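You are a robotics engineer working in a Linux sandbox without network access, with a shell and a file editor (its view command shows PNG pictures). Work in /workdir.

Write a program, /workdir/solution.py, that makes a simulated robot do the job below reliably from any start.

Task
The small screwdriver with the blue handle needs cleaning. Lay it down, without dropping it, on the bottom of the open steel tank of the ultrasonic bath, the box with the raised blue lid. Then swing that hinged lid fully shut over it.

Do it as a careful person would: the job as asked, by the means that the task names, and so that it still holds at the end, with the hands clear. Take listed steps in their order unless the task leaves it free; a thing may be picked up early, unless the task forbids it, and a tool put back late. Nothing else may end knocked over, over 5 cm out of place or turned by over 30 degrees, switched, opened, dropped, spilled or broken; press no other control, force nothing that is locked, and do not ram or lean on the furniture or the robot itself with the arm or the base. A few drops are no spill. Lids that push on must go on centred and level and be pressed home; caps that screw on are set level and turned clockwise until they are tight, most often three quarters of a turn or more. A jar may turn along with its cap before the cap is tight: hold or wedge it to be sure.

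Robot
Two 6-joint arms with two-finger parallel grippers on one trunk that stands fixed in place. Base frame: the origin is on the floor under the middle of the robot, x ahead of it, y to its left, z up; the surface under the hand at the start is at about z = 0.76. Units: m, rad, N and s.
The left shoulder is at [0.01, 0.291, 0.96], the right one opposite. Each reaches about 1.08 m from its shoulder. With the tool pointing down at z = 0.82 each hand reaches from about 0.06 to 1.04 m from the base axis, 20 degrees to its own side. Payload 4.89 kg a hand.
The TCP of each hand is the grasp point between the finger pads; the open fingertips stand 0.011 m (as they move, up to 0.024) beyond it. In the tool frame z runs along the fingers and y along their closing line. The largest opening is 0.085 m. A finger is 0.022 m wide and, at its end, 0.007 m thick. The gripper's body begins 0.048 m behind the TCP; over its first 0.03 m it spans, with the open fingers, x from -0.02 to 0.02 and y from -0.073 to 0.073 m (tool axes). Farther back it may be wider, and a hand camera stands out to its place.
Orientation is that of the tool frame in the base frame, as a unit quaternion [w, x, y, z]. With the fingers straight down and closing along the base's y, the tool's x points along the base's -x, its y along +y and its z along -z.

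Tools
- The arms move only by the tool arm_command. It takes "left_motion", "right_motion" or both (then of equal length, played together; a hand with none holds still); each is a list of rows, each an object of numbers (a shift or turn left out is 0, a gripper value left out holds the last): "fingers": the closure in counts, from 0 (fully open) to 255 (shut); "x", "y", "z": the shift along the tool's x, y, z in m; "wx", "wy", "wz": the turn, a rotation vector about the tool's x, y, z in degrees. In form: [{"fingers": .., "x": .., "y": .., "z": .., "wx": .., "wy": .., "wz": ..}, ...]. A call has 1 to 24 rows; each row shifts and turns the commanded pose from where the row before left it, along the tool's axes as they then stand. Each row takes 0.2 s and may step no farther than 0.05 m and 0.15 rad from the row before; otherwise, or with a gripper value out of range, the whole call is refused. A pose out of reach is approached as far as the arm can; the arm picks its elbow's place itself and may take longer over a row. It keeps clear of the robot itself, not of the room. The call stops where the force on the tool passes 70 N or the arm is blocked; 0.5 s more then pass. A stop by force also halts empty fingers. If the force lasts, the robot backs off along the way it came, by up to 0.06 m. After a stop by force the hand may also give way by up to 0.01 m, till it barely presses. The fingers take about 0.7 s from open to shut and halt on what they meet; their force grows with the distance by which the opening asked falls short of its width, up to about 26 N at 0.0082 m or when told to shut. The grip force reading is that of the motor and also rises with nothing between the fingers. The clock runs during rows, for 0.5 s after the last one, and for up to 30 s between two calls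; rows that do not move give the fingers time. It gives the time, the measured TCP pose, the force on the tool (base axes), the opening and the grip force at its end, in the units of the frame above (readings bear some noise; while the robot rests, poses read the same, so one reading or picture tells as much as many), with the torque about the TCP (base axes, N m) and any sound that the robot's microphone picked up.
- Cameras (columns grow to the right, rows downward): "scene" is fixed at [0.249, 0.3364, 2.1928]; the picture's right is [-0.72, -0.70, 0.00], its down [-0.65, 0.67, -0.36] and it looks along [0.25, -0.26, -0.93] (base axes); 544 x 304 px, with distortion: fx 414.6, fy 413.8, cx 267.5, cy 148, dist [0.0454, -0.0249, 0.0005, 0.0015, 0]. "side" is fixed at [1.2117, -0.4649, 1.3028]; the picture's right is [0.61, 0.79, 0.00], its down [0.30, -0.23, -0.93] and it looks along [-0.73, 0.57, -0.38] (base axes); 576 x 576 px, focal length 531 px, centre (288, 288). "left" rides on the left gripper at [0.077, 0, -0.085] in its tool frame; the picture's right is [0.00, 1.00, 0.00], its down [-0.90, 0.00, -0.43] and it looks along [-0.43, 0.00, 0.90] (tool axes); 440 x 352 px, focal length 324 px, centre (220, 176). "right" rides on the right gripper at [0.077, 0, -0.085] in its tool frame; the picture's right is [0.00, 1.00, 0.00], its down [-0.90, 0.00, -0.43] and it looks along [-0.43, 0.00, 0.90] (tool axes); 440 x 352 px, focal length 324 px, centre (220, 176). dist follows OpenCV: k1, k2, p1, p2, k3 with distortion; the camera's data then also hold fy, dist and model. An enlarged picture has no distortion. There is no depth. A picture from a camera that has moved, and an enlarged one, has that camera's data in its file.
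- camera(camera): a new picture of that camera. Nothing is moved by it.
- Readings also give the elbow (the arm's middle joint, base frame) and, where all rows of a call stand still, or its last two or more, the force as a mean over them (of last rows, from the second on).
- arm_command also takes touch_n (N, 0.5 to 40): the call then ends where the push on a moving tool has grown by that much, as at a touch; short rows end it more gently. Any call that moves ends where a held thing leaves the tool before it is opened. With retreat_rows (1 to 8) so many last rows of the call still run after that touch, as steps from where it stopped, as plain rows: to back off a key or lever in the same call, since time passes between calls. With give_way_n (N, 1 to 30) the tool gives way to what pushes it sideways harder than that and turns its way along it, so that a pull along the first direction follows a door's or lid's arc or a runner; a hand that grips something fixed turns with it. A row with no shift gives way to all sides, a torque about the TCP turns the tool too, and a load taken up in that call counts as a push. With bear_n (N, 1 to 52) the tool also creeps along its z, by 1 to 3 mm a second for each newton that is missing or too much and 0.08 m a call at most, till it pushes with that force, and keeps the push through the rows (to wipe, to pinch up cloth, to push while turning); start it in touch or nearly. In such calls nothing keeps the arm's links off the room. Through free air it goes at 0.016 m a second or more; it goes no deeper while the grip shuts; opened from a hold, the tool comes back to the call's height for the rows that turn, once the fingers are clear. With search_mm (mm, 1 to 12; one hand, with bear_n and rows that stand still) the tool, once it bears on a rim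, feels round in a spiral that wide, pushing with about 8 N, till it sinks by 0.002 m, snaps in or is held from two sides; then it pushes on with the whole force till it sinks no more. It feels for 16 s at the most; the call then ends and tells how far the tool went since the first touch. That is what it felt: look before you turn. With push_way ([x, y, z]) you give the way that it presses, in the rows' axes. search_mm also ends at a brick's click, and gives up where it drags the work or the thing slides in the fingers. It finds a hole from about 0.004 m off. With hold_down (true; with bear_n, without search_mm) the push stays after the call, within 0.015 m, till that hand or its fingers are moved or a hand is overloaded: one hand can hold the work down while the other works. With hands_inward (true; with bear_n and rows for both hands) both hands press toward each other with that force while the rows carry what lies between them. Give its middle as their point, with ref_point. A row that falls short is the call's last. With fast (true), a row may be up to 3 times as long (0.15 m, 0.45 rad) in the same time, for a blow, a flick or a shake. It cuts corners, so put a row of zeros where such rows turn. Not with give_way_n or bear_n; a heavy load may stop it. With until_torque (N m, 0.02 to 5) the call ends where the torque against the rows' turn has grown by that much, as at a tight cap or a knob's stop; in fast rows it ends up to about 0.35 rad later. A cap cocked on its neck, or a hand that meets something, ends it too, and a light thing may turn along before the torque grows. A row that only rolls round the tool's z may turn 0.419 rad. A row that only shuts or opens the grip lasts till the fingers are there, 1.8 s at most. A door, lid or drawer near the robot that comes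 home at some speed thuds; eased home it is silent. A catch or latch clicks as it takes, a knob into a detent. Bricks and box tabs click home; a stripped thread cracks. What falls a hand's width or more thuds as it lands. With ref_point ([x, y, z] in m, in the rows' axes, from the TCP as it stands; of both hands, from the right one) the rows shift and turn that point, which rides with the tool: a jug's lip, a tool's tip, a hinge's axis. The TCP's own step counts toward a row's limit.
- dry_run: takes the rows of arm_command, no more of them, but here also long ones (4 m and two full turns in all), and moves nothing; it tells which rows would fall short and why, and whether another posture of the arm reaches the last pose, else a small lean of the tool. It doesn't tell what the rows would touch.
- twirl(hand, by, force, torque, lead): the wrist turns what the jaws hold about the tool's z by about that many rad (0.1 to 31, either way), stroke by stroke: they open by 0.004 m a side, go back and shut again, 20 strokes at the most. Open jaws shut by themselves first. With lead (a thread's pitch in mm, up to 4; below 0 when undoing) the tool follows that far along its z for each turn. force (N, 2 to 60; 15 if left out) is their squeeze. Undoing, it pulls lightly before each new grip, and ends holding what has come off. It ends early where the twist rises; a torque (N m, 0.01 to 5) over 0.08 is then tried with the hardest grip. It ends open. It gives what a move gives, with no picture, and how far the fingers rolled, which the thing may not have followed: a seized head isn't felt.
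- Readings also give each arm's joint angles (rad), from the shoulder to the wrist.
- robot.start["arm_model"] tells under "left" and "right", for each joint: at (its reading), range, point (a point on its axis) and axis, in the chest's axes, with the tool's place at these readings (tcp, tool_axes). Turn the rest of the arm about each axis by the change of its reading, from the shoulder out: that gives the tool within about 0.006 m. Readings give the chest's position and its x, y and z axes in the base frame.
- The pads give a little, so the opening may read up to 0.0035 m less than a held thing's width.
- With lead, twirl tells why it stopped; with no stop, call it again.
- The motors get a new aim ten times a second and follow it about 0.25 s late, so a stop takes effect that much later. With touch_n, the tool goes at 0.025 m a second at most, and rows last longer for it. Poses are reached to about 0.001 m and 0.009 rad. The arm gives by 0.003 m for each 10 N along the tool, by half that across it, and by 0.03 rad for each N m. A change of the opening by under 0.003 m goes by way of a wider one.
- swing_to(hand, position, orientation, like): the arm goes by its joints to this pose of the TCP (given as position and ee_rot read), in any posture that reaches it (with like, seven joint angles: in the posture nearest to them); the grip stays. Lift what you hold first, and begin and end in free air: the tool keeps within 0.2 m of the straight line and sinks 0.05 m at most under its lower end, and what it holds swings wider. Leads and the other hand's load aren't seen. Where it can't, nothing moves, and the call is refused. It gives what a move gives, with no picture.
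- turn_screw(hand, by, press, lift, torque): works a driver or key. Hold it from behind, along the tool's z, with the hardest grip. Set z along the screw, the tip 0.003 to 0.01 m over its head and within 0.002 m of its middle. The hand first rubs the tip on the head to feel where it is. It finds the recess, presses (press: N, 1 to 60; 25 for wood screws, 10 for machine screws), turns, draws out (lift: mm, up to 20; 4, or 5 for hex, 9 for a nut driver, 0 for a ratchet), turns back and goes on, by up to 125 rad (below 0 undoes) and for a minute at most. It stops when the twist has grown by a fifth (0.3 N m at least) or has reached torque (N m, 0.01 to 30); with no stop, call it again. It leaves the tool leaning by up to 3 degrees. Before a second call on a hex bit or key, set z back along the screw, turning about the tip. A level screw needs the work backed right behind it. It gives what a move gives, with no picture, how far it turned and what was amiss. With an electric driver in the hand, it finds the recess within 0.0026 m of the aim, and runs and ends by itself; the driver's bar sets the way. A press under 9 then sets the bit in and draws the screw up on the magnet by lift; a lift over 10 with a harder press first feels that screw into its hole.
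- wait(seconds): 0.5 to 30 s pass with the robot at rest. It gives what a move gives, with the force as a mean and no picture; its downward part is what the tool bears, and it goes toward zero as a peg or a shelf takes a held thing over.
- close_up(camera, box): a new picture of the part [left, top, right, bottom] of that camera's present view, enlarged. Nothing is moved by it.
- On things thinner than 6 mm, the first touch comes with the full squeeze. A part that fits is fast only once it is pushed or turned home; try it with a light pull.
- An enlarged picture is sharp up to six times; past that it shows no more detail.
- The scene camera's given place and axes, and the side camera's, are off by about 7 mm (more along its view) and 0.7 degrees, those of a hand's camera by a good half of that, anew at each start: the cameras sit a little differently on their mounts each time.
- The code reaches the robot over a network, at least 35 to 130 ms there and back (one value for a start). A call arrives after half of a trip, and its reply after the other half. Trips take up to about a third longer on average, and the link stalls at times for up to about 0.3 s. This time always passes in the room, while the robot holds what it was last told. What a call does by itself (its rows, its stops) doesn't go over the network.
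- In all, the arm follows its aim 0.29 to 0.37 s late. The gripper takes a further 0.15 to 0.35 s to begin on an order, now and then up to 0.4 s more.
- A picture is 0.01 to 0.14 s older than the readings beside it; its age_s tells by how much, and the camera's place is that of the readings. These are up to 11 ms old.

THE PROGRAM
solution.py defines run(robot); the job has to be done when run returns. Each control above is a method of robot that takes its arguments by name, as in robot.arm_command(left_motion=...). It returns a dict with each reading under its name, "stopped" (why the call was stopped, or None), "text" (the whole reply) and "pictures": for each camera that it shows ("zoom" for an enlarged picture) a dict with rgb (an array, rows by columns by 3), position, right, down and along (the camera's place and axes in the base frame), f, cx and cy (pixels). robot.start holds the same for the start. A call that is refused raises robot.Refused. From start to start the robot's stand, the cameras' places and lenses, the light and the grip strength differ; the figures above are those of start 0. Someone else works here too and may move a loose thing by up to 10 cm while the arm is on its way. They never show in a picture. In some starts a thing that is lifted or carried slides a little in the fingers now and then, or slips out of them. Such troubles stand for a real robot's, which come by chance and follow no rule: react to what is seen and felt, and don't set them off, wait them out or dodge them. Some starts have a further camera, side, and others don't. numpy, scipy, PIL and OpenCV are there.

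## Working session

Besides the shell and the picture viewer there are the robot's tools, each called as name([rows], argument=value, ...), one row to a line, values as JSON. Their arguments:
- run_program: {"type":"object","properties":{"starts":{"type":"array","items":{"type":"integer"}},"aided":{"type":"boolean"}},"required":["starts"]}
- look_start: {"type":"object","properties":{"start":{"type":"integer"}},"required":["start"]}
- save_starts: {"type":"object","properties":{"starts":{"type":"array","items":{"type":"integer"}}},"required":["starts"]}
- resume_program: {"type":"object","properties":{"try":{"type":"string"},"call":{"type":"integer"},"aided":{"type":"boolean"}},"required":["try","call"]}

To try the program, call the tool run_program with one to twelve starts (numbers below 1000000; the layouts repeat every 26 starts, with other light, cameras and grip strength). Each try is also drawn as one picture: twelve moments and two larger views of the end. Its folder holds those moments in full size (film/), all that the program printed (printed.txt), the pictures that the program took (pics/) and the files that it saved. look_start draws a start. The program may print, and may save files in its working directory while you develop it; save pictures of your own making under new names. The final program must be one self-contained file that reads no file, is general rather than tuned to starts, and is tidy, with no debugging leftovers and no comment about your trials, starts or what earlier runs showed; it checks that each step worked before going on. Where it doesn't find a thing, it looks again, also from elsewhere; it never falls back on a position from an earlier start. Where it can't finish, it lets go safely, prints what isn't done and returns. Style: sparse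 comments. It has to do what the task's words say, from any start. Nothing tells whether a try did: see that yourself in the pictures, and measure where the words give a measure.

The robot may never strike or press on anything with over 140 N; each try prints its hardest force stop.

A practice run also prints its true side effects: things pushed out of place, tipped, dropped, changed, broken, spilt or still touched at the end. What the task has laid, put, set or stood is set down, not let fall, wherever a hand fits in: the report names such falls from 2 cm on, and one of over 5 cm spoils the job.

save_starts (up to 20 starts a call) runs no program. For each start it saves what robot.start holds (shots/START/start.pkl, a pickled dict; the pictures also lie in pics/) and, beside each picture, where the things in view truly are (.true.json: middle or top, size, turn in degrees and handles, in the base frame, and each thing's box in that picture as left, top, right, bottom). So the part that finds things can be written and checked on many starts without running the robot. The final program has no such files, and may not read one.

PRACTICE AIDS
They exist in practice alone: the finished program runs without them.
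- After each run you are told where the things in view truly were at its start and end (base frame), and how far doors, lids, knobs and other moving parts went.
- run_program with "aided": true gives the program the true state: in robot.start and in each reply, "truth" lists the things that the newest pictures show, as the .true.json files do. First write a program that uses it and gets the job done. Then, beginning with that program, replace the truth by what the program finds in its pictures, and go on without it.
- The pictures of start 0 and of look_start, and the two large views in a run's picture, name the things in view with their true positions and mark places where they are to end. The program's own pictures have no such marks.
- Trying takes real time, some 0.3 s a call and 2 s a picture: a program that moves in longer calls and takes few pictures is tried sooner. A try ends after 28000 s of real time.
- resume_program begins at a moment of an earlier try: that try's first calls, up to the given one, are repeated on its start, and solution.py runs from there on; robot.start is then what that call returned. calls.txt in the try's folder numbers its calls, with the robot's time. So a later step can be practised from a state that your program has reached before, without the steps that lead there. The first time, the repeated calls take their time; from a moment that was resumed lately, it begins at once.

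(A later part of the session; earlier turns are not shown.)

run_program(starts=[104,105,106,107,108,109,110,111,112,113,114,115])

```text
start 104: the program ran to its end; ended at 291 s after 110 calls; force stops 0; side effects: none; picture: runs/014_start104/film.png
truly, at the start (base frame, m): stubby screwdriver middle [0.744, 0.389, 0.768], turned 142.0 degrees; bath tank top [0.56, -0.208, 0.814], turned -180.0 degrees; bath lid middle [0.56, -0.277, 0.941], turned to 100.0 degrees (shut 0.0, open 100.0); start button middle [0.505, -0.132, 0.813], slid to -0.0 (shut 0.0, open 0.002); ultrasonic bath plug middle [0.33, -0.338, 0.84], turned -180.0 degrees; test weight middle [0.67, 0.145, 0.787], turned -90.0 degrees; test weight middle [0.67, 0.09, 0.781], turned -90.0 degrees; charging button middle [0.571, 0.312, 0.794], slid to -0.0 (shut 0.0, open 0.002); usb plug middle [0.507, 0.286, 0.764], turned -91.0 degrees; phone middle [0.655, 0.265, 0.797], turned 90.0 degrees; charging power bank middle [0.641, 0.273, 0.776], turned 90.0 degrees
truly, at the end (base frame, m): stubby screwdriver middle [0.558, -0.201, 0.822], turned -34.0 degrees; bath tank top [0.56, -0.208, 0.814], turned 180.0 degrees; bath lid middle [0.56, -0.205, 0.883], turned to -0.0 degrees (shut 0.0, open 100.0); ultrasonic bath plug middle [0.33, -0.338, 0.84], turned -180.0 degrees; test lead socket middle [0.506, 0.418, 0.78], turned -30.0 degrees; charging button middle [0.571, 0.312, 0.794], slid to -0.0 (shut 0.0, open 0.002); ultrasonic bath cord middle [0.389, -0.293, 0.771]; usb extension lead middle [0.554, 0.368, 0.763]; usb plug middle [0.507, 0.286, 0.764], turned -91.0 degrees; measuring jug middle [0.29, -0.19, 0.832], turned 90.0 degrees
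truly, parts that move: bath lid turns from 0 (shut) to 100 (open) degrees: 100 at the start, -0 to 100 on the way, -0 at the end; start button slides from 0 (shut) to 2 (open) mm: -0 at the start, -0 to -0 on the way, -0 at the end; charging button slides from 0 (shut) to 2 (open) mm: -0 at the start, -0 to -0 on the way, -0 at the end; esc key slides from 0 (shut) to 3 (open) mm: -0 at the start, -0 to -0 on the way, -0 at the end; ordinal key slides from 0 (shut) to 3 (open) mm: -0 at the start, -0 to -0 on the way, -0 at the end; shift key slides from 0 (shut) to 3 (open) mm: -0 at the start, -0 to -0 on the way, -0 at the end; ctrl key slides from 0 (shut) to 3 (open) mm: -0 at the start, -0 to -0 on the way, -0 at the end; caps key slides from 0 (shut) to 3 (open) mm: -0 at the start, -0 to -0 on the way, -0 at the end
Done: the screwdriver lies in the tank and the lid is shut.

start 105: the program ran to its end; ended at 284 s after 110 calls; force stops 0; side effects: none; picture: runs/014_start105/film.png
truly, at the start (base frame, m): stubby screwdriver middle [0.744, 0.289, 0.768], turned 142.0 degrees; bath tank top [0.56, -0.308, 0.814], turned -180.0 degrees; bath lid middle [0.56, -0.377, 0.941], turned to 100.0 degrees (shut 0.0, open 100.0); ultrasonic bath plug middle [0.33, -0.438, 0.84], turned -180.0 degrees; start button middle [0.505, -0.232, 0.813], slid to -0.0 (shut 0.0, open 0.002); ultrasonic bath middle [0.56, -0.291, 0.82], turned -180.0 degrees; measuring jug middle [0.29, -0.29, 0.832], turned 90.0 degrees; ultrasonic bath cord middle [0.389, -0.393, 0.771]
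truly, at the end (base frame, m): stubby screwdriver middle [0.56, -0.299, 0.822], turned -33.0 degrees; bath lid middle [0.56, -0.305, 0.883], turned to -0.0 degrees (shut 0.0, open 100.0); ultrasonic bath plug middle [0.33, -0.438, 0.84], turned -180.0 degrees; measuring jug middle [0.29, -0.29, 0.832], turned 90.0 degrees; ultrasonic bath cord middle [0.389, -0.393, 0.771]; ultrasonic bath middle [0.56, -0.291, 0.82], turned -180.0 degrees; test lead socket middle [0.506, 0.318, 0.78], turned -30.0 degrees; esc key middle [0.542, 0.522, 0.778], slid to -0.0 (shut 0.0, open 0.003); ordinal key middle [0.568, 0.521, 0.778], slid to -0.0 (shut 0.0, open 0.003); function one key middle [0.543, 0.561, 0.778], slid to -0.0 (shut 0.0, open 0.003); one key middle [0.569, 0.541, 0.778], slid to -0.0 (shut 0.0, open 0.003); tab key middle [0.588, 0.526, 0.778], slid to -0.0 (shut 0.0, open 0.003); two key middle [0.569, 0.561, 0.778], slid to -0.0 (shut 0.0, open 0.003)
truly, parts that move: bath lid turns from 0 (shut) to 100 (open) degrees: 100 at the start, -0 to 100 on the way, -0 at the end; start button slides from 0 (shut) to 2 (open) mm: -0 at the start, -0 to -0 on the way, -0 at the end; charging button slides from 0 (shut) to 2 (open) mm: -0 at the start, -0 to -0 on the way, -0 at the end; esc key slides from 0 (shut) to 3 (open) mm: -0 at the start, -0 to -0 on the way, -0 at the end; ordinal key slides from 0 (shut) to 3 (open) mm: -0 at the start, -0 to -0 on the way, -0 at the end; function one key slides from 0 (shut) to 3 (open) mm: -0 at the start, -0 to -0 on the way, -0 at the end; one key slides from 0 (shut) to 3 (open) mm: -0 at the start, -0 to -0 on the way, -0 at the end; tab key slides from 0 (shut) to 3 (open) mm: -0 at the start, -0 to -0 on the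 way, -0 at the end
Done: the screwdriver lies in the tank and the lid is shut.

start 106: the program ran to its end; ended at 280 s after 110 calls; force stops 0; side effects: none; picture: runs/014_start106/film.png
truly, at the start (base frame, m): stubby screwdriver middle [0.744, 0.339, 0.768], turned 142.0 degrees; bath tank top [0.56, -0.258, 0.814], turned -180.0 degrees; bath lid middle [0.56, -0.327, 0.941], turned to 100.0 degrees (shut 0.0, open 100.0); charging button middle [0.571, 0.262, 0.794], slid to -0.0 (shut 0.0, open 0.002); usb plug middle [0.507, 0.236, 0.764], turned -91.0 degrees; phone middle [0.655, 0.215, 0.797], turned 90.0 degrees; test weight middle [0.67, 0.095, 0.787], turned -90.0 degrees; charging power bank middle [0.641, 0.223, 0.776], turned 90.0 degrees; ultrasonic bath plug middle [0.33, -0.388, 0.84], turned -180.0 degrees
truly, at the end (base frame, m): stubby screwdriver middle [0.559, -0.252, 0.822], turned -34.0 degrees; bath lid middle [0.56, -0.255, 0.883], turned to -0.0 degrees (shut 0.0, open 100.0); ultrasonic bath plug middle [0.33, -0.388, 0.84], turned -180.0 degrees; test lead socket middle [0.506, 0.368, 0.78], turned -30.0 degrees; measuring jug middle [0.29, -0.24, 0.832], turned 90.0 degrees; ultrasonic bath cord middle [0.389, -0.343, 0.771]; ultrasonic bath middle [0.56, -0.242, 0.82], turned 180.0 degrees; start button middle [0.505, -0.182, 0.813], slid to -0.0 (shut 0.0, open 0.002); esc key middle [0.543, 0.572, 0.778], slid to -0.0 (shut 0.0, open 0.003); usb extension lead middle [0.554, 0.318, 0.763]; ordinal key middle [0.569, 0.571, 0.778], slid to -0.0 (shut 0.0, open 0.003)
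truly, parts that move: bath lid turns from 0 (shut) to 100 (open) degrees: 100 at the start, -0 to 100 on the way, -0 at the end; charging button slides from 0 (shut) to 2 (open) mm: -0 at the start, -0 to -0 on the way, -0 at the end; esc key slides from 0 (shut) to 3 (open) mm: -0 at the start, -0 to -0 on the way, -0 at the end; ordinal key slides from 0 (shut) to 3 (open) mm: -0 at the start, -0 to -0 on the way, -0 at the end; start button slides from 0 (shut) to 2 (open) mm: -0 at the start, -0 to -0 on the way, -0 at the end; tab key slides from 0 (shut) to 3 (open) mm: -0 at the start, -0 to -0 on the way, -0 at the end; shift key slides from 0 (shut) to 3 (open) mm: -0 at the start, -0 to -0 on the way, -0 at the end; caps key slides from 0 (shut) to 3 (open) mm: -0 at the start, -0 to -0 on the way, -0 at the end
Done: the screwdriver lies in the tank and the lid is shut.

start 107: the program ran to its end; ended at 286 s after 110 calls; force stops 0; side effects: none; picture: runs/014_start107/film.png
truly, at the start (base frame, m): stubby screwdriver middle [0.744, 0.389, 0.768], turned 142.0 degrees; bath tank top [0.56, -0.208, 0.814], turned -180.0 degrees; bath lid middle [0.56, -0.277, 0.941], turned to 100.0 degrees (shut 0.0, open 100.0); ultrasonic bath middle [0.56, -0.191, 0.82], turned -180.0 degrees; start button middle [0.505, -0.132, 0.813], slid to -0.0 (shut 0.0, open 0.002); ultrasonic bath plug middle [0.33, -0.338, 0.84], turned -180.0 degrees
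truly, at the end (base frame, m): stubby screwdriver middle [0.558, -0.199, 0.822], turned -33.0 degrees; bath lid middle [0.56, -0.205, 0.883], turned to -0.0 degrees (shut 0.0, open 100.0); ultrasonic bath plug middle [0.33, -0.338, 0.84], turned -180.0 degrees; test lead socket middle [0.506, 0.418, 0.78], turned -30.0 degrees; ultrasonic bath cord middle [0.389, -0.293, 0.771]; usb extension lead middle [0.554, 0.368, 0.763]; usb plug middle [0.507, 0.287, 0.764], turned -91.0 degrees; measuring jug middle [0.29, -0.19, 0.832], turned 90.0 degrees
truly, parts that move: bath lid turns from 0 (shut) to 100 (open) degrees: 100 at the start, -0 to 100 on the way, -0 at the end; start button slides from 0 (shut) to 2 (open) mm: -0 at the start, -0 to -0 on the way, -0 at the end; charging button slides from 0 (shut) to 2 (open) mm: -0 at the start, -0 to -0 on the way, -0 at the end; esc key slides from 0 (shut) to 3 (open) mm: -0 at the start, -0 to -0 on the way, -0 at the end; ordinal key slides from 0 (shut) to 3 (open) mm: -0 at the start, -0 to -0 on the way, -0 at the end; shift key slides from 0 (shut) to 3 (open) mm: -0 at the start, -0 to -0 on the way, -0 at the end; ctrl key slides from 0 (shut) to 3 (open) mm: -0 at the start, -0 to -0 on the way, -0 at the end; caps key slides from 0 (shut) to 3 (open) mm: -0 at the start, -0 to -0 on the way, -0 at the end
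Done: the screwdriver lies in the tank and the lid is shut.

start 108: the program ran to its end; ended at 291 s after 110 calls; force stops 0; side effects: none; picture: runs/014_start108/film.png
truly, at the start (base frame, m): stubby screwdriver middle [0.744, 0.289, 0.768], turned 142.0 degrees; bath tank top [0.56, -0.308, 0.814], turned -180.0 degrees; bath lid middle [0.56, -0.377, 0.941], turned to 100.0 degrees (shut 0.0, open 100.0); ultrasonic bath plug middle [0.33, -0.438, 0.84], turned -180.0 degrees
truly, at the end (base frame, m): stubby screwdriver middle [0.558, -0.3, 0.822], turned -34.0 degrees; bath lid middle [0.56, -0.305, 0.883], turned to -0.0 degrees (shut 0.0, open 100.0); ultrasonic bath plug middle [0.33, -0.438, 0.84], turned -180.0 degrees; measuring jug middle [0.29, -0.29, 0.832], turned 90.0 degrees; ultrasonic bath cord middle [0.389, -0.393, 0.771]; test lead socket middle [0.506, 0.318, 0.78], turned -30.0 degrees; start button middle [0.505, -0.232, 0.813], slid to -0.0 (shut 0.0, open 0.002); ultrasonic bath middle [0.56, -0.291, 0.82], turned -180.0 degrees; esc key middle [0.542, 0.522, 0.778], slid to -0.0 (shut 0.0, open 0.003); ordinal key middle [0.568, 0.521, 0.778], slid to -0.0 (shut 0.0, open 0.003); function one key middle [0.543, 0.561, 0.778], slid to -0.0 (shut 0.0, open 0.003); one key middle [0.569, 0.541, 0.778], slid to -0.0 (shut 0.0, open 0.003); tab key middle [0.588, 0.526, 0.778], slid to -0.0 (shut 0.0, open 0.003); earthing snap middle [0.574, 0.492, 0.765], turned 90.0 degrees; two key middle [0.569, 0.561, 0.778], slid to -0.0 (shut 0.0, open 0.003); function two key middle [0.543, 0.581, 0.778], slid to -0.0 (shut 0.0, open 0.003)
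truly, parts that move: bath lid turns from 0 (shut) to 100 (open) degrees: 100 at the start, -0 to 100 on the way, -0 at the end; charging button slides from 0 (shut) to 2 (open) mm: -0 at the start, -0 to -0 on the way, -0 at the end; esc key slides from 0 (shut) to 3 (open) mm: -0 at the start, -0 to -0 on the way, -0 at the end; ordinal key slides from 0 (shut) to 3 (open) mm: -0 at the start, -0 to -0 on the way, -0 at the end; function one key slides from 0 (shut) to 3 (open) mm: -0 at the start, -0 to -0 on the way, -0 at the end; one key slides from 0 (shut) to 3 (open) mm: -0 at the start, -0 to -0 on the way, -0 at the end; tab key slides from 0 (shut) to 3 (open) mm: -0 at the start, -0 to -0 on the way, -0 at the end; two key slides from 0 (shut) to 3 (open) mm: -0 at the start, -0 to -0 on the way, -0 at the end
Done: the screwdriver lies in the tank and the lid is shut.

start 109: the program ran to its end; ended at 285 s after 110 calls; force stops 0; side effects: none; picture: runs/014_start109/film.png
truly, at the start (base frame, m): stubby screwdriver middle [0.744, 0.339, 0.768], turned 142.0 degrees; bath tank top [0.56, -0.258, 0.814], turned -180.0 degrees; bath lid middle [0.56, -0.327, 0.941], turned to 100.0 degrees (shut 0.0, open 100.0); ultrasonic bath middle [0.56, -0.241, 0.82], turned -180.0 degrees; start button middle [0.505, -0.182, 0.813], slid to -0.0 (shut 0.0, open 0.002); ultrasonic bath plug middle [0.33, -0.388, 0.84], turned -180.0 degrees; ultrasonic bath cord middle [0.389, -0.343, 0.771]; measuring jug middle [0.29, -0.24, 0.832], turned 90.0 degrees; charging button middle [0.571, 0.262, 0.794], slid to -0.0 (shut 0.0, open 0.002); usb plug middle [0.507, 0.237, 0.764], turned -91.0 degrees; phone middle [0.655, 0.215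, 0.797], turned 90.0 degrees; test weight middle [0.67, 0.095, 0.787], turned -90.0 degrees; test weight middle [0.67, 0.04, 0.781], turned -90.0 degrees; charging power bank middle [0.641, 0.223, 0.776], turned 90.0 degrees
truly, at the end (base frame, m): stubby screwdriver middle [0.559, -0.248, 0.822], turned -33.0 degrees; bath lid middle [0.56, -0.255, 0.883], turned to -0.0 degrees (shut 0.0, open 100.0); ultrasonic bath plug middle [0.33, -0.388, 0.84], turned -180.0 degrees; test lead socket middle [0.506, 0.368, 0.78], turned -30.0 degrees; measuring jug middle [0.29, -0.24, 0.832], turned 90.0 degrees; ultrasonic bath cord middle [0.389, -0.343, 0.771]; ultrasonic bath middle [0.56, -0.241, 0.82], turned -180.0 degrees; charging button middle [0.571, 0.262, 0.794], slid to -0.0 (shut 0.0, open 0.002); start button middle [0.505, -0.182, 0.813], slid to -0.0 (shut 0.0, open 0.002); usb extension lead middle [0.554, 0.318, 0.763]
truly, parts that move: bath lid turns from 0 (shut) to 100 (open) degrees: 100 at the start, -0 to 100 on the way, -0 at the end; start button slides from 0 (shut) to 2 (open) mm: -0 at the start, -0 to -0 on the way, -0 at the end; charging button slides from 0 (shut) to 2 (open) mm: -0 at the start, -0 to -0 on the way, -0 at the end; esc key slides from 0 (shut) to 3 (open) mm: -0 at the start, -0 to -0 on the way, -0 at the end; ordinal key slides from 0 (shut) to 3 (open) mm: -0 at the start, -0 to -0 on the way, -0 at the end; tab key slides from 0 (shut) to 3 (open) mm: -0 at the start, -0 to -0 on the way, -0 at the end; isolator switch turns from -45 (shut) to 45 (open) degrees: -45 at the start, -45 to -45 on the way, -45 at the end
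Done: the screwdriver lies in the tank and the lid is shut.

start 110: the program ran to its end; ended at 285 s after 110 calls; force stops 0; side effects: none; picture: runs/014_start110/film.png
truly, at the start (base frame, m): stubby screwdriver middle [0.744, 0.389, 0.768], turned 142.0 degrees; bath tank top [0.56, -0.208, 0.814], turned -180.0 degrees; bath lid middle [0.56, -0.277, 0.941], turned to 100.0 degrees (shut 0.0, open 100.0); start button middle [0.505, -0.132, 0.813], slid to -0.0 (shut 0.0, open 0.002); ultrasonic bath middle [0.56, -0.192, 0.82], turned -180.0 degrees; ultrasonic bath plug middle [0.33, -0.338, 0.84], turned -180.0 degrees; measuring jug middle [0.29, -0.19, 0.832], turned 90.0 degrees; ultrasonic bath cord middle [0.389, -0.293, 0.771]
truly, at the end (base frame, m): stubby screwdriver middle [0.56, -0.2, 0.822], turned -34.0 degrees; bath lid middle [0.56, -0.205, 0.883], turned to -0.0 degrees (shut 0.0, open 100.0); ultrasonic bath plug middle [0.33, -0.338, 0.84], turned -180.0 degrees; test lead socket middle [0.506, 0.418, 0.78], turned -30.0 degrees; ultrasonic bath cord middle [0.389, -0.293, 0.771]; usb extension lead middle [0.554, 0.368, 0.763]; measuring jug middle [0.29, -0.19, 0.832], turned 90.0 degrees; usb plug middle [0.507, 0.286, 0.764], turned -91.0 degrees
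truly, parts that move: bath lid turns from 0 (shut) to 100 (open) degrees: 100 at the start, -0 to 100 on the way, -0 at the end; start button slides from 0 (shut) to 2 (open) mm: -0 at the start, -0 to -0 on the way, -0 at the end; charging button slides from 0 (shut) to 2 (open) mm: -0 at the start, -0 to -0 on the way, -0 at the end; tab key slides from 0 (shut) to 3 (open) mm: -0 at the start, -0 to -0 on the way, -0 at the end; isolator switch turns from -45 (shut) to 45 (open) degrees: -45 at the start, -45 to -45 on the way, -45 at the end
Done: the screwdriver lies in the tank and the lid is shut.

start 111: the program ran to its end; ended at 296 s after 110 calls; force stops 0; side effects: none; picture: runs/014_start111/film.png
truly, at the start (base frame, m): stubby screwdriver middle [0.744, 0.289, 0.768], turned 142.0 degrees; bath tank top [0.56, -0.308, 0.814], turned -180.0 degrees; bath lid middle [0.56, -0.377, 0.941], turned to 100.0 degrees (shut 0.0, open 100.0); charging button middle [0.571, 0.212, 0.794], slid to -0.0 (shut 0.0, open 0.002); usb plug middle [0.507, 0.186, 0.764], turned -91.0 degrees; phone middle [0.655, 0.165, 0.797], turned 90.0 degrees; test weight middle [0.67, 0.045, 0.787], turned -90.0 degrees; charging power bank middle [0.641, 0.173, 0.776], turned 90.0 degrees; ultrasonic bath plug middle [0.33, -0.438, 0.84], turned -180.0 degrees; test weight middle [0.67, -0.01, 0.781], turned -90.0 degrees
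truly, at the end (base frame, m): stubby screwdriver middle [0.56, -0.3, 0.822], turned -33.0 degrees; bath lid middle [0.56, -0.305, 0.883], turned to -0.0 degrees (shut 0.0, open 100.0); ultrasonic bath plug middle [0.33, -0.438, 0.84], turned -180.0 degrees; measuring jug middle [0.29, -0.29, 0.832], turned 90.0 degrees; ultrasonic bath cord middle [0.389, -0.393, 0.771]; start button middle [0.505, -0.232, 0.813], slid to -0.0 (shut 0.0, open 0.002); ultrasonic bath middle [0.56, -0.292, 0.82], turned -180.0 degrees; test lead socket middle [0.506, 0.318, 0.78], turned -30.0 degrees; ordinal key middle [0.569, 0.521, 0.778], slid to -0.0 (shut 0.0, open 0.003); tab key middle [0.589, 0.526, 0.778], slid to -0.0 (shut 0.0, open 0.003); caps key middle [0.609, 0.528, 0.778], slid to -0.0 (shut 0.0, open 0.003); link lead middle [0.608, 0.435, 0.764]
truly, parts that move: bath lid turns from 0 (shut) to 100 (open) degrees: 100 at the start, -0 to 100 on the way, -0 at the end; charging button slides from 0 (shut) to 2 (open) mm: -0 at the start, -0 to -0 on the way, -0 at the end; esc key slides from 0 (shut) to 3 (open) mm: -0 at the start, -0 to -0 on the way, -0 at the end; ordinal key slides from 0 (shut) to 3 (open) mm: -0 at the start, -0 to -0 on the way, -0 at the end; function one key slides from 0 (shut) to 3 (open) mm: -0 at the start, -0 to -0 on the way, -0 at the end; one key slides from 0 (shut) to 3 (open) mm: -0 at the start, -0 to -0 on the way, -0 at the end; tab key slides from 0 (shut) to 3 (open) mm: -0 at the start, -0 to -0 on the way, -0 at the end; two key slides from 0 (shut) to 3 (open) mm: -0 at the start, -0 to -0 on the way, -0 at the end
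Done: the screwdriver lies in the tank and the lid is shut.

start 112: the program ran to its end; ended at 290 s after 110 calls; force stops 0; side effects: none; picture: runs/014_start112/film.png
truly, at the start (base frame, m): stubby screwdriver middle [0.744, 0.339, 0.768], turned 142.0 degrees; bath tank top [0.56, -0.258, 0.814], turned -180.0 degrees; bath lid middle [0.56, -0.327, 0.941], turned to 100.0 degrees (shut 0.0, open 100.0); ultrasonic bath plug middle [0.33, -0.388, 0.84], turned -180.0 degrees; start button middle [0.505, -0.182, 0.813], slid to -0.0 (shut 0.0, open 0.002)
truly, at the end (base frame, m): stubby screwdriver middle [0.558, -0.249, 0.822], turned -33.0 degrees; bath lid middle [0.56, -0.255, 0.883], turned to -0.0 degrees (shut 0.0, open 100.0); ultrasonic bath plug middle [0.33, -0.388, 0.84], turned -180.0 degrees; test lead socket middle [0.506, 0.368, 0.78], turned -30.0 degrees; measuring jug middle [0.29, -0.24, 0.832], turned 90.0 degrees; ultrasonic bath cord middle [0.389, -0.343, 0.771]; ultrasonic bath middle [0.56, -0.242, 0.82], turned -180.0 degrees; esc key middle [0.543, 0.572, 0.778], slid to -0.0 (shut 0.0, open 0.003); start button middle [0.505, -0.182, 0.813], slid to -0.0 (shut 0.0, open 0.002); usb extension lead middle [0.554, 0.318, 0.763]; ordinal key middle [0.569, 0.571, 0.778], slid to -0.0 (shut 0.0, open 0.003)
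truly, parts that move: bath lid turns from 0 (shut) to 100 (open) degrees: 100 at the start, -0 to 100 on the way, -0 at the end; start button slides from 0 (shut) to 2 (open) mm: -0 at the start, -0 to -0 on the way, -0 at the end; charging button slides from 0 (shut) to 2 (open) mm: -0 at the start, -0 to -0 on the way, -0 at the end; esc key slides from 0 (shut) to 3 (open) mm: -0 at the start, -0 to -0 on the way, -0 at the end; ordinal key slides from 0 (shut) to 3 (open) mm: -0 at the start, -0 to -0 on the way, -0 at the end; tab key slides from 0 (shut) to 3 (open) mm: -0 at the start, -0 to -0 on the way, -0 at the end; shift key slides from 0 (shut) to 3 (open) mm: -0 at the start, -0 to -0 on the way, -0 at the end; ctrl key slides from 0 (shut) to 3 (open) mm: -0 at the start, -0 to -0 on the way, -0 at the end
Done: the screwdriver lies in the tank and the lid is shut.

start 113: the program ran to its end; ended at 277 s after 110 calls; force stops 0; side effects: none; picture: runs/014_start113/film.png
truly, at the start (base frame, m): stubby screwdriver middle [0.744, 0.389, 0.768], turned 142.0 degrees; bath tank top [0.56, -0.208, 0.814], turned -180.0 degrees; bath lid middle [0.56, -0.277, 0.941], turned to 100.0 degrees (shut 0.0, open 100.0); ultrasonic bath plug middle [0.33, -0.338, 0.84], turned -180.0 degrees
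truly, at the end (base frame, m): stubby screwdriver middle [0.56, -0.199, 0.822], turned -33.0 degrees; bath lid middle [0.56, -0.205, 0.883], turned to -0.0 degrees (shut 0.0, open 100.0); ultrasonic bath plug middle [0.33, -0.338, 0.84], turned -180.0 degrees; test lead socket middle [0.506, 0.418, 0.78], turned -30.0 degrees; ultrasonic bath cord middle [0.389, -0.293, 0.771]; usb extension lead middle [0.554, 0.368, 0.763]; usb plug middle [0.507, 0.287, 0.764], turned -91.0 degrees; measuring jug middle [0.29, -0.19, 0.832], turned 90.0 degrees
truly, parts that move: bath lid turns from 0 (shut) to 100 (open) degrees: 100 at the start, -0 to 100 on the way, -0 at the end; charging button slides from 0 (shut) to 2 (open) mm: -0 at the start, -0 to -0 on the way, -0 at the end; start button slides from 0 (shut) to 2 (open) mm: -0 at the start, -0 to -0 on the way, -0 at the end; esc key slides from 0 (shut) to 3 (open) mm: -0 at the start, -0 to -0 on the way, -0 at the end; ordinal key slides from 0 (shut) to 3 (open) mm: -0 at the start, -0 to -0 on the way, -0 at the end; tab key slides from 0 (shut) to 3 (open) mm: -0 at the start, -0 to -0 on the way, -0 at the end; shift key slides from 0 (shut) to 3 (open) mm: -0 at the start, -0 to -0 on the way, -0 at the end; caps key slides from 0 (shut) to 3 (open) mm: -0 at the start, -0 to -0 on the way, -0 at the end
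Done: the screwdriver lies in the tank and the lid is shut.

start 114: the program ran to its end; ended at 355 s after 142 calls; force stops 0; side effects: none; picture: runs/014_start114/film.png
truly, at the start (base frame, m): stubby screwdriver middle [0.744, 0.289, 0.768], turned 142.0 degrees; bath tank top [0.56, -0.308, 0.814], turned -180.0 degrees; bath lid middle [0.56, -0.377, 0.941], turned to 100.0 degrees (shut 0.0, open 100.0); ultrasonic bath plug middle [0.33, -0.438, 0.84], turned -180.0 degrees; start button middle [0.505, -0.232, 0.813], slid to -0.0 (shut 0.0, open 0.002); measuring jug middle [0.29, -0.29, 0.832], turned 90.0 degrees; ultrasonic bath middle [0.56, -0.292, 0.82], turned -180.0 degrees; ultrasonic bath cord middle [0.389, -0.393, 0.771]
truly, at the end (base frame, m): stubby screwdriver middle [0.56, -0.301, 0.822], turned -34.0 degrees; bath lid middle [0.56, -0.305, 0.883], turned to -0.0 degrees (shut 0.0, open 100.0); ultrasonic bath plug middle [0.33, -0.438, 0.84], turned -180.0 degrees; measuring jug middle [0.29, -0.29, 0.832], turned 90.0 degrees; ultrasonic bath cord middle [0.389, -0.393, 0.771]; ultrasonic bath middle [0.56, -0.292, 0.82], turned -180.0 degrees; test lead socket middle [0.506, 0.318, 0.78], turned -30.0 degrees; esc key middle [0.543, 0.522, 0.778], slid to -0.0 (shut 0.0, open 0.003); ordinal key middle [0.569, 0.521, 0.778], slid to -0.0 (shut 0.0, open 0.003); function one key middle [0.543, 0.561, 0.778], slid to -0.0 (shut 0.0, open 0.003); tab key middle [0.589, 0.526, 0.778], slid to -0.0 (shut 0.0, open 0.003)
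truly, parts that move: bath lid turns from 0 (shut) to 100 (open) degrees: 100 at the start, -0 to 100 on the way, -0 at the end; start button slides from 0 (shut) to 2 (open) mm: -0 at the start, -0 to -0 on the way, -0 at the end; charging button slides from 0 (shut) to 2 (open) mm: -0 at the start, -0 to -0 on the way, -0 at the end; esc key slides from 0 (shut) to 3 (open) mm: -0 at the start, -0 to -0 on the way, -0 at the end; ordinal key slides from 0 (shut) to 3 (open) mm: -0 at the start, -0 to -0 on the way, -0 at the end; function one key slides from 0 (shut) to 3 (open) mm: -0 at the start, -0 to -0 on the way, -0 at the end; one key slides from 0 (shut) to 3 (open) mm: -0 at the start, -0 to -0 on the way, -0 at the end; tab key slides from 0 (shut) to 3 (open) mm: -0 at the start, -0 to -0 on the way, -0 at the end
Done: the screwdriver lies in the tank and the lid is shut.

start 115: the program ran to its end; ended at 321 s after 120 calls; force stops 0; side effects: none; picture: runs/014_start115/film.png
truly, at the start (base frame, m): stubby screwdriver middle [0.744, 0.339, 0.768], turned 142.0 degrees; bath tank top [0.56, -0.258, 0.814], turned -180.0 degrees; bath lid middle [0.56, -0.327, 0.941], turned to 100.0 degrees (shut 0.0, open 100.0); charging button middle [0.571, 0.262, 0.794], slid to -0.0 (shut 0.0, open 0.002); phone middle [0.655, 0.215, 0.797], turned 90.0 degrees; charging power bank middle [0.641, 0.223, 0.776], turned 90.0 degrees; test weight middle [0.67, 0.095, 0.787], turned -90.0 degrees; usb plug middle [0.507, 0.236, 0.764], turned -91.0 degrees; ultrasonic bath plug middle [0.33, -0.388, 0.84], turned -180.0 degrees; test weight middle [0.67, 0.04, 0.781], turned -90.0 degrees; jug lid middle [0.86, 0.291, 0.927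], turned 98.0 degrees; usb extension lead middle [0.554, 0.318, 0.763]; test lead socket middle [0.506, 0.368, 0.78], turned -30.0 degrees; usb lead middle [0.739, 0.213, 0.764]; measuring jug middle [0.29, -0.24, 0.832], turned 90.0 degrees; usb socket middle [0.65, 0.343, 0.766], turned 90.0 degrees
truly, at the end (base frame, m): stubby screwdriver middle [0.56, -0.249, 0.822], turned -33.0 degrees; bath lid middle [0.56, -0.255, 0.883], turned to -0.0 degrees (shut 0.0, open 100.0); ultrasonic bath plug middle [0.33, -0.388, 0.84], turned -180.0 degrees; test lead socket middle [0.506, 0.368, 0.78], turned -30.0 degrees; measuring jug middle [0.29, -0.24, 0.832], turned 90.0 degrees; ultrasonic bath cord middle [0.389, -0.343, 0.771]; ultrasonic bath middle [0.56, -0.241, 0.82], turned -180.0 degrees; esc key middle [0.543, 0.572, 0.778], slid to -0.0 (shut 0.0, open 0.003); usb extension lead middle [0.554, 0.318, 0.763]; ordinal key middle [0.569, 0.571, 0.778], slid to -0.0 (shut 0.0, open 0.003)
truly, parts that move: bath lid turns from 0 (shut) to 100 (open) degrees: 100 at the start, -0 to 100 on the way, -0 at the end; charging button slides from 0 (shut) to 2 (open) mm: -0 at the start, -0 to -0 on the way, -0 at the end; esc key slides from 0 (shut) to 3 (open) mm: -0 at the start, -0 to -0 on the way, -0 at the end; ordinal key slides from 0 (shut) to 3 (open) mm: -0 at the start, -0 to -0 on the way, -0 at the end; start button slides from 0 (shut) to 2 (open) mm: -0 at the start, -0 to -0 on the way, -0 at the end; shift key slides from 0 (shut) to 3 (open) mm: -0 at the start, -0 to -0 on the way, -0 at the end; tab key slides from 0 (shut) to 3 (open) mm: -0 at the start, -0 to -0 on the way, -0 at the end; ctrl key slides from 0 (shut) to 3 (open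) mm: -0 at the start, -0 to -0 on the way, -0 at the end
Done: the screwdriver lies in the tank and the lid is shut.
```

```bash
cd /workdir; for s in 114 115; do echo == $s; cat runs/014_start$s/trace.txt | cut -c1-170; done; grep -l heard runs/014_*/trace.txt
```

```text
== 114
24 calibrate (2s) [<(8, 19, 2)> <(8, 19)>]
24 fit_bath (8s) [B([ 0.5607,-0.3086, 0.7604] [ 0.1 99.8]) 0.954]
24 relief (16s) <(6374, 3)>
24 likely_places (10s) [[0.7424,0.2882,0.768 ] [0.5549,0.5156,0.768 ]]
55 calibrate (6s) [<(8, 78, 2)> <(8, 78)>]
55 locate_tools (68s) [T(0.68 mid [0.7455,0.2878,0.7675] yaw 141.9 pitch -1.0) T(0.29 mid [0.703 ,0.3206,0.7677] yaw -38.0 pitch 2.2) T(0.24 mid [0.7138,0.2941,0.768 ] ya
55 relief (89s) <(18265, 3)>
55 inspect (197s) T(0.67 mid [0.7455,0.2877,0.768 ] yaw 142.1 pitch -0.0)
55 tank_grasp (0s) None
55 freest_grasp (26s) G([0.7286,0.3009,0.7866] yaw -38 z [ 0.36,-0.28,-0.89] g 0.07)
   close look T(0.63 mid [0.7455,0.2873,0.768 ] yaw 143.4 pitch -0.0)
   close look T(0.59 mid [0.75  ,0.2842,0.768 ] yaw 143.8 pitch -0.0)
103    left touch at [0.7291,0.3014,0.7882] open 0.023 F [0.3, -1.2, 0.7] 
106    left None at [0.7301,0.3012,0.7894] open 0.0052 F [-0.4, -0.2, 1.4] 
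107 pick (26s) None
107 free_spot (1s) [ 0.496,-0.012, 0.76 ]
141    left touch at [0.4925,0.0098,0.7867] open 0.0052 F [0.6, -0.5, 0.9] 
148 lay_on_bench (59s) None
161 locate_tools (7s) [T(0.65 mid [ 0.4949,-0.0109, 0.7671] yaw 91.8 pitch 0.6) T(0.21 mid [ 0.4954,-0.0688, 0.7701] yaw -87.6 pitch -0.7) T(0.15 mid [0.6711,0.2595,0.798
161 inspect (22s) T(0.65 mid [ 0.4947,-0.0106, 0.768 ] yaw 91.7 pitch -0.0)
161 tank_grasp (2s) G([ 0.4944,-0.0001, 0.7842] yaw 92 z [ 0., 0.,-1.] g 0.0685)
   close look T(0.69 mid [ 0.4943,-0.0097, 0.768 ] yaw 93.1 pitch 0.0)
   close look T(0.68 mid [ 0.4943,-0.0089, 0.768 ] yaw 93.2 pitch -0.0)
180    right touch at [0.493 ,0.001 ,0.7839] open 0.0223 F [0.1, -0.8, 0.2] 
182    right None at [0.493,0.001,0.784] open 0.0052 F [0.4, -0.2, 0.6] 
184 pick (27s) None
184 tool_in_hand (0s) T(0.79 mid [ 0.0086,-0.0017, 0.0176] yaw 180.0 pitch -4.4)
201 tool_in_hand (0s) T(0.84 mid [ 0.0078,-0.0007, 0.0173] yaw 180.0 pitch -2.2)
208 tool_in_hand (0s) T(0.84 mid [ 0.0086,-0.0005, 0.0166] yaw 180.0 pitch -0.8)
208 fit_bath (1s) [B([ 0.5605,-0.308 , 0.7604] [-0.1 99.3]) 1.000]
219    right touch at [ 0.568 ,-0.3066, 0.8382] open 0.0052 F [-0.6, 0.2, -0.1] 
229 lay_in_tank (79s) None
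238 fit_bath (1s) [B([ 0.5609,-0.308 , 0.7604] [ -0.1 100. ]) 0.991]
238 locate_tools (2s) [T(0.70 mid [ 0.5568,-0.3009, 0.8308] yaw -35.5 pitch 13.0) T(0.30 mid [ 0.5057,-0.2641, 0.8211] yaw 144.8 pitch 0.1)]
238 seen_in_tank (17s) False
251 locate_tools (4s) [T(0.63 mid [ 0.5599,-0.3013, 0.8202] yaw -33.4 pitch 0.7) T(0.31 mid [ 0.5057,-0.2685, 0.8211] yaw 149.2 pitch 0.1)]
251 relief (18s) <(8130, 3)>
251 inspect (41s) T(0.63 mid [ 0.5599,-0.3013, 0.8202] yaw -33.4 pitch 0.7)
275 fit_bath (1s) [B([ 0.5611,-0.3081, 0.7604] [ -0. 100.]) 0.995]
275 locate_tools (2s) [T(0.71 mid [ 0.5571,-0.3012, 0.8306] yaw -35.6 pitch 13.2) T(0.33 mid [ 0.5057,-0.264 , 0.8205] yaw 144.7 pitch -0.6)]
275 seen_in_tank (29s) False
288 locate_tools (3s) [T(0.63 mid [ 0.5598,-0.3014, 0.8211] yaw -33.6 pitch 1.8) T(0.31 mid [ 0.5064,-0.2683, 0.821 ] yaw 148.6 pitch 0.4)]
288 relief (15s) <(8060, 3)>
288 inspect (37s) T(0.63 mid [ 0.5598,-0.3014, 0.8211] yaw -33.6 pitch 1.8)
311 fit_bath (1s) [B([ 0.5609,-0.308 , 0.7604] [ -0. 100.]) 0.995]
311 locate_tools (1s) [T(0.72 mid [ 0.5595,-0.3015, 0.8253] yaw -33.2 pitch 0.9) T(0.31 mid [ 0.505 ,-0.264 , 0.8202] yaw 145.0 pitch -1.2)]
311 seen_in_tank (28s) True
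352 fit_bath (1s) [B([ 0.5606,-0.3079, 0.7604] [ 0. -1.]) 1.000]
352 measure_lid (12s) -0.980
== 115
24 calibrate (2s) [<(8, 37, 2)> <(8, 37)>]
24 fit_bath (4s) [B([ 0.5604,-0.2578, 0.7604] [ -0. 100.]) 0.941]
24 relief (16s) <(5841, 3)>
24 likely_places (11s) [[0.6975,0.351 ,0.768 ] [0.5283,0.4485,0.768 ]]
52 calibrate (3s) [<(8, 123, 2)> <(8, 123)>]
52 locate_tools (55s) [T(0.58 mid [0.745 ,0.3391,0.7672] yaw 142.0 pitch 0.5) T(0.25 mid [0.7015,0.3732,0.7673] yaw -38.5 pitch 1.3) T(0.23 mid [0.7147,0.3449,0.765 ] yaw
52 relief (98s) <(17708, 3)>
52 inspect (186s) T(0.58 mid [0.7445,0.3392,0.768 ] yaw 141.9 pitch -0.0)
93 locate_tools (49s) [T(0.59 mid [0.7447,0.3393,0.7679] yaw 142.1 pitch 0.8) T(0.25 mid [0.7013,0.373 ,0.7685] yaw -37.6 pitch -2.4) T(0.23 mid [0.7143,0.3453,0.7638] ya
93 relief (62s) <(17176, 3)>
93 inspect (149s) T(0.59 mid [0.7446,0.3393,0.768 ] yaw 141.9 pitch 0.0)
93 tank_grasp (0s) None
93 freest_grasp (35s) G([0.7525,0.339 ,0.7899] yaw -30 z [ 0.35,-0.49,-0.8 ] g 0.036)
   close look T(0.62 mid [0.7451,0.3383,0.768 ] yaw 143.1 pitch -0.0)
   close look T(0.55 mid [0.7483,0.3364,0.768 ] yaw 143.7 pitch -0.0)
143    left touch at [0.7528,0.3373,0.7908] open 0.0278 F [0.8, -0.1, 0.5] 
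146    left None at [0.7526,0.3373,0.7919] open 0.0133 F [0.4, -0.4, -0.2] 
147 pick (32s) None
147 free_spot (0s) [0.5 ,0.  ,0.76]
182    left touch at [ 0.5035,-0.0061, 0.792 ] open 0.0126 F [-0.3, -0.2, -0.4] 
189 lay_on_bench (66s) None
203 locate_tools (3s) [T(0.59 mid [0.4996,0.0006,0.7671] yaw 81.5 pitch 0.5) T(0.18 mid [ 0.4905,-0.0576, 0.7658] yaw -97.7 pitch -2.5) T(0.08 mid [0.7637,0.3265,0.7756] 
203 inspect (22s) T(0.59 mid [0.4994,0.0005,0.768 ] yaw 81.5 pitch 0.0)
203 tank_grasp (2s) G([0.5009,0.0109,0.7842] yaw 81 z [ 0., 0.,-1.] g 0.0685)
   close look T(0.66 mid [0.4998,0.0007,0.768 ] yaw 81.8 pitch -0.0)
   close look T(0.59 mid [0.499 ,0.0017,0.768 ] yaw 82.9 pitch -0.0)
221    right touch at [0.4999,0.011 ,0.7839] open 0.0223 F [0.5, 1.2, 0.6] 
223    right None at [0.5003,0.0118,0.7851] open 0.0055 F [-0.3, -0.8, -0.5] 
225 pick (27s) None
225 tool_in_hand (0s) T(0.78 mid [ 0.0101,-0.0005, 0.0182] yaw 180.0 pitch -3.6)
241 tool_in_hand (0s) T(0.85 mid [ 0.01  ,-0.0004, 0.0177] yaw 180.0 pitch -2.5)
248 tool_in_hand (0s) T(0.84 mid [ 0.0105,-0.0003, 0.0179] yaw 180.0 pitch -2.8)
248 fit_bath (1s) [B([ 0.5595,-0.2573, 0.7604] [ 0.1 99.7]) 1.000]
259    right touch at [ 0.5686,-0.2537, 0.8385] open 0.0055 F [0.2, 0.4, -0.3] 
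269 lay_in_tank (82s) None
278 fit_bath (1s) [B([ 0.5604,-0.2575, 0.7604] [-0.1 99.9]) 0.995]
278 locate_tools (1s) [T(0.66 mid [ 0.5582,-0.2492, 0.8198] yaw -34.5 pitch -2.0) T(0.32 mid [ 0.5059,-0.2132, 0.8224] yaw 145.6 pitch 1.1)]
278 seen_in_tank (16s) True
318 fit_bath (1s) [B([ 0.5599,-0.2576, 0.7604] [ 0.1 -0.9]) 1.000]
318 measure_lid (12s) -0.891
runs/014_start107/trace.txt
runs/014_start110/trace.txt
```

```bash
cd /workdir && for s in 104 105 106 107 108 109 110 111 112 113; do echo == $s; grep -E "freest|touch|None at|tool_in_hand|inspect" runs/014_start$s/trace.txt | sed -e 's/ F \[.*//' -e 's/ ([0-9]*s)//' | awk '/tool_in_hand/{n++; if(n!=3) next} {print}' | cut -c1-110; done
```

```text
== 104
57 inspect T(0.64 mid [0.7448,0.3884,0.768 ] yaw 142.2 pitch -0.0)
57 freest_grasp G([0.7522,0.3827,0.7861] yaw -38 z [ 0.45,-0.35,-0.82] g 0.036)
108    left touch at [0.7523,0.3826,0.7874] open 0.0279
110    left None at [0.7522,0.3827,0.7876] open 0.0153
146    left touch at [0.4882,0.0238,0.7877] open 0.0153
168 inspect T(0.56 mid [0.4862,0.0323,0.768 ] yaw 95.3 pitch -0.0)
187    right touch at [0.4857,0.0431,0.7842] open 0.0231
190    right None at [0.4857,0.0429,0.7851] open 0.0053
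215 tool_in_hand T(0.84 mid [ 0.0078,-0.0009, 0.0179] yaw 180.0 pitch -2.4)
226    right touch at [ 0.5662,-0.2068, 0.8389] open 0.0053
== 105
57 inspect T(0.66 mid [0.7448,0.2898,0.768 ] yaw 142.0 pitch -0.0)
57 freest_grasp G([0.7521,0.2841,0.7861] yaw -38 z [ 0.45,-0.35,-0.82] g 0.036)
106    left touch at [0.7519,0.2849,0.7877] open 0.0276
109    left None at [0.7515,0.2841,0.7886] open 0.0148
142    left touch at [ 0.5003,-0.0133, 0.7889] open 0.0148
163 inspect T(0.64 mid [ 0.5008,-0.0045, 0.768 ] yaw 90.6 pitch 0.0)
182    right touch at [0.5003,0.0064,0.784 ] open 0.0222
184    right None at [0.5003,0.0064,0.785 ] open 0.0055
210 tool_in_hand T(0.85 mid [0.01  ,0.0007,0.0176] yaw 180.0 pitch -2.5)
221    right touch at [ 0.5691,-0.3045, 0.8392] open 0.0055
== 106
54 inspect T(0.67 mid [0.7441,0.338 ,0.768 ] yaw 142.2 pitch 0.0)
54 freest_grasp G([0.7492,0.3341,0.7853] yaw -38 z [ 0.53,-0.41,-0.74] g 0.036)
105    left touch at [0.7476,0.3358,0.7867] open 0.0285
107    left None at [0.7466,0.3358,0.7878] open 0.0142
140    left touch at [ 0.5011,-0.0047, 0.7879] open 0.0142
161 inspect T(0.56 mid [ 0.4981,-0.0018, 0.768 ] yaw 97.2 pitch -0.0)
180    right touch at [0.5005,0.0084,0.7842] open 0.0226
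183    right None at [0.5005,0.0086,0.7847] open 0.005
207 tool_in_hand T(0.83 mid [0.009 ,0.0001,0.0172] yaw 180.0 pitch -1.3)
218    right touch at [ 0.5669,-0.2571, 0.839 ] open 0.005
== 107
58 inspect T(0.66 mid [0.7438,0.3904,0.768 ] yaw 142.2 pitch -0.0)
58 freest_grasp G([0.7486,0.3924,0.7892] yaw -27 z [ 0.43,-0.53,-0.73] g 0.036)
109    left touch at [0.7477,0.3933,0.7906] open 0.0281
111    left None at [0.7474,0.3936,0.7922] open 0.0122
145    left touch at [0.4928,0.0308,0.7922] open 0.0122
166 inspect T(0.48 mid [0.4841,0.0312,0.768 ] yaw 86.0 pitch 0.0)
185    right touch at [0.4873,0.0416,0.7841] open 0.022
188    right None at [0.4885,0.0422,0.785 ] open 0.005
212 tool_in_hand T(0.82 mid [ 0.0103,-0.0006, 0.0172] yaw 180.0 pitch -3.0)
223    right touch at [ 0.5673,-0.205 , 0.8389] open 0.005
270    right None at [ 0.5604,-0.1259, 0.8974] open 0.0265
== 108
60 inspect T(0.65 mid [0.7439,0.2883,0.768 ] yaw 141.9 pitch 0.0)
60 freest_grasp G([0.7431,0.2832,0.7892] yaw -49 z [ 0.62,-0.29,-0.73] g 0.036)
112    left touch at [0.7445,0.2825,0.7884] open 0.0283
115    left None at [0.7443,0.2822,0.7899] open 0.0127
146    left touch at [ 0.4877,-0.0115, 0.7904] open 0.0127
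168 inspect T(0.54 mid [ 0.4891,-0.0084, 0.768 ] yaw 95.9 pitch -0.0)
187    right touch at [0.489 ,0.0021,0.7839] open 0.0231
190    right None at [0.4888,0.0024,0.7848] open 0.0055
217 tool_in_hand T(0.83 mid [ 0.0092,-0.001 , 0.0187] yaw 180.0 pitch -4.7)
228    right touch at [ 0.5663,-0.3054, 0.8388] open 0.0055
== 109
57 inspect T(0.66 mid [0.745 ,0.3393,0.768 ] yaw 141.9 pitch 0.0)
57 freest_grasp G([0.7521,0.328 ,0.7892] yaw -49 z [ 0.62,-0.29,-0.73] g 0.026)
109    left touch at [0.7526,0.3272,0.7883] open 0.0275
111    left None at [0.7528,0.3273,0.79  ] open 0.0149
143    left touch at [ 0.4953,-0.0129, 0.7905] open 0.0144
165 inspect T(0.54 mid [0.4963,0.0003,0.768 ] yaw 96.8 pitch -0.0)
184    right touch at [0.4952,0.0112,0.784 ] open 0.0228
186    right None at [0.4942,0.0105,0.7851] open 0.0051
211 tool_in_hand T(0.83 mid [0.0101,0.0001,0.0175] yaw 180.0 pitch -3.6)
222    right touch at [ 0.5684,-0.2541, 0.8389] open 0.0051
== 110
54 inspect T(0.64 mid [0.7451,0.3882,0.768 ] yaw 142.3 pitch 0.0)
54 freest_grasp G([0.7608,0.3819,0.7899] yaw -29 z [ 0.35,-0.49,-0.8 ] g 0.026)
104    left touch at [0.761 ,0.3809,0.789 ] open 0.0283
107    left None at [0.7611,0.3808,0.7902] open 0.0165
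143    left touch at [0.5031,0.0189,0.7903] open 0.016
164 inspect T(0.57 mid [0.5004,0.0375,0.768 ] yaw 81.4 pitch 0.0)
185    right touch at [0.4988,0.0467,0.784 ] open 0.0229
188    right None at [0.4985,0.0468,0.7848] open 0.0052
212 tool_in_hand T(0.84 mid [ 0.0092,-0.0002, 0.0175] yaw 180.0 pitch -2.5)
222    right touch at [ 0.5679,-0.2047, 0.8388] open 0.0052
269    right None at [ 0.5593,-0.1257, 0.8971] open 0.0265
== 111
61 inspect T(0.65 mid [0.7452,0.288 ,0.768 ] yaw 142.1 pitch -0.0)
61 freest_grasp G([0.7526,0.2822,0.7861] yaw -38 z [ 0.45,-0.35,-0.82] g 0.036)
111    left touch at [0.7526,0.2845,0.7875] open 0.0286
114    left None at [0.7523,0.2837,0.7887] open 0.0151
148    left touch at [ 0.5001,-0.013 , 0.7886] open 0.0151
170 inspect T(0.56 mid [ 0.4969,-0.0044, 0.768 ] yaw 94.7 pitch -0.0)
190    right touch at [0.4993,0.0069,0.7842] open 0.0222
192    right None at [0.4995,0.0068,0.7852] open 0.0049
219 tool_in_hand T(0.84 mid [ 0.01  ,-0.    , 0.0178] yaw 180.0 pitch -2.1)
230    right touch at [ 0.5686,-0.3056, 0.8389] open 0.0049
== 112
57 inspect T(0.68 mid [0.7447,0.3389,0.768 ] yaw 142.1 pitch -0.0)
57 freest_grasp G([0.752 ,0.3332,0.7861] yaw -38 z [ 0.45,-0.35,-0.82] g 0.036)
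107    left touch at [0.7501,0.334 ,0.7878] open 0.0283
110    left None at [0.75  ,0.3341,0.7885] open 0.015
145    left touch at [ 0.5004,-0.0089, 0.7887] open 0.0145
166 inspect T(0.54 mid [ 0.4973,-0.0012, 0.768 ] yaw 96.4 pitch -0.0)
186    right touch at [0.4963,0.0102,0.784 ] open 0.0226
188    right None at [0.4964,0.0102,0.7853] open 0.0051
214 tool_in_hand T(0.83 mid [ 0.0117,-0.0009, 0.0183] yaw 180.0 pitch -2.9)
225    right touch at [ 0.5677,-0.2556, 0.8383] open 0.0051
== 113
54 inspect T(0.62 mid [0.7448,0.3888,0.768 ] yaw 141.8 pitch 0.0)
54 freest_grasp G([0.7498,0.3848,0.7853] yaw -38 z [ 0.53,-0.41,-0.74] g 0.036)
105    left touch at [0.7493,0.3846,0.7863] open 0.0281
107    left None at [0.7491,0.3846,0.7866] open 0.0153
141    left touch at [0.5012,0.0275,0.7865] open 0.0153
161 inspect T(0.58 mid [0.4994,0.034 ,0.768 ] yaw 95.9 pitch -0.0)
179    right touch at [0.4963,0.0453,0.7841] open 0.0219
182    right None at [0.4961,0.0454,0.7851] open 0.0052
205 tool_in_hand T(0.84 mid [ 0.011 ,-0.0004, 0.0179] yaw 180.0 pitch -2.3)
216    right touch at [ 0.5696,-0.2052, 0.8388] open 0.0052
```

```bash
cd /workdir && grep heard runs/014_start107/trace.txt runs/014_start110/trace.txt; tail -22 runs/014_start107/calls.txt | cut -c1-200; ls runs/014_start107/pics | head -80 | tr '\n' ' '; grep -h -E "fit_bath" runs/014_start107/trace.txt runs/014_start110/trace.txt
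```

```text
runs/014_start107/trace.txt:270    right None at [ 0.5604,-0.1259, 0.8974] open 0.0265 F [-0.4, -0.9, -0.7] ['heard: thud']
runs/014_start110/trace.txt:269    right None at [ 0.5593,-0.1257, 0.8971] open 0.0265 F [0.3, -0.6, -0.3] ['heard: thud']
89 237.5 s arm_command
90 237.6 s camera
91 239.7 s arm_command
92 239.8 s camera
93 241.9 s arm_command
94 242.0 s camera
95 245.9 s arm_command
96 247.8 s arm_command
97 249.1 s arm_command
98 251.4 s arm_command
99 256.9 s arm_command
100 261.9 s arm_command
101 264.8 s arm_command
102 270.3 s arm_command
103 272.6 s arm_command
104 274.7 s arm_command
105 276.4 s arm_command
106 279.9 s arm_command
107 280.0 s camera
108 282.9 s arm_command
109 283.0 s camera
110 285.9 s arm_command
000_left.json 000_left.png 000_right.json 000_right.png 000_scene.json 000_scene.png 000_side.json 000_side.png 002_left.json 002_left.png 004_left.json 004_left.png 007_left.json 007_left.png 010_right.json 010_right.png 013_right.json 013_right.png 015_right.json 015_right.png 018_right.json 018_right.png 020_right.json 020_right.png 022_right.json 022_right.png 025_right.json 025_right.png 027_right.json 027_right.png 031_left.json 031_left.png 033_left.json 033_left.png 036_left.json 036_left.png 038_left.json 038_left.png 040_left.json 040_left.png 047_left.json 047_left.png 049_left.json 049_left.png 071_right.json 071_right.png 073_right.json 073_right.png 076_right.json 076_right.png 082_right.json 082_right.png 084_right.json 084_right.png 091_right.json 091_right.png 095_right.json 095_right.png 098_right.json 098_right.png 111_right.json 111_right.png 113_right.json 113_right.png 115_right.json 115_right.png 131_right.json 131_right.png 133_right.json 133_right.png 26 fit_bath (17s) [B([ 0.56  ,-0.2074, 0.761 ] [ -0.  100.1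]) 0.935]
212 fit_bath (0s) [B([ 0.5594,-0.2072, 0.761 ] [ -0.  100.5]) 1.000]
242 fit_bath (1s) [B([ 0.5604,-0.2073, 0.761 ] [-1.000e-01  1.003e+02]) 1.000]
283 fit_bath (1s) [B([ 0.5597,-0.207 , 0.761 ] [ 0.  -0.7]) 1.000]
24 fit_bath (14s) [B([ 0.5598,-0.2073, 0.7601] [-1.000e-01  1.001e+02]) 0.951]
212 fit_bath (1s) [B([ 0.5593,-0.207 , 0.7601] [-0.1 99.9]) 1.000]
241 fit_bath (0s) [B([ 0.5597,-0.2071, 0.7601] [ -0.2 100.2]) 1.000]
282 fit_bath (1s) [B([ 0.5596,-0.207 , 0.7601] [-0.1 -0.9]) 1.000]
```

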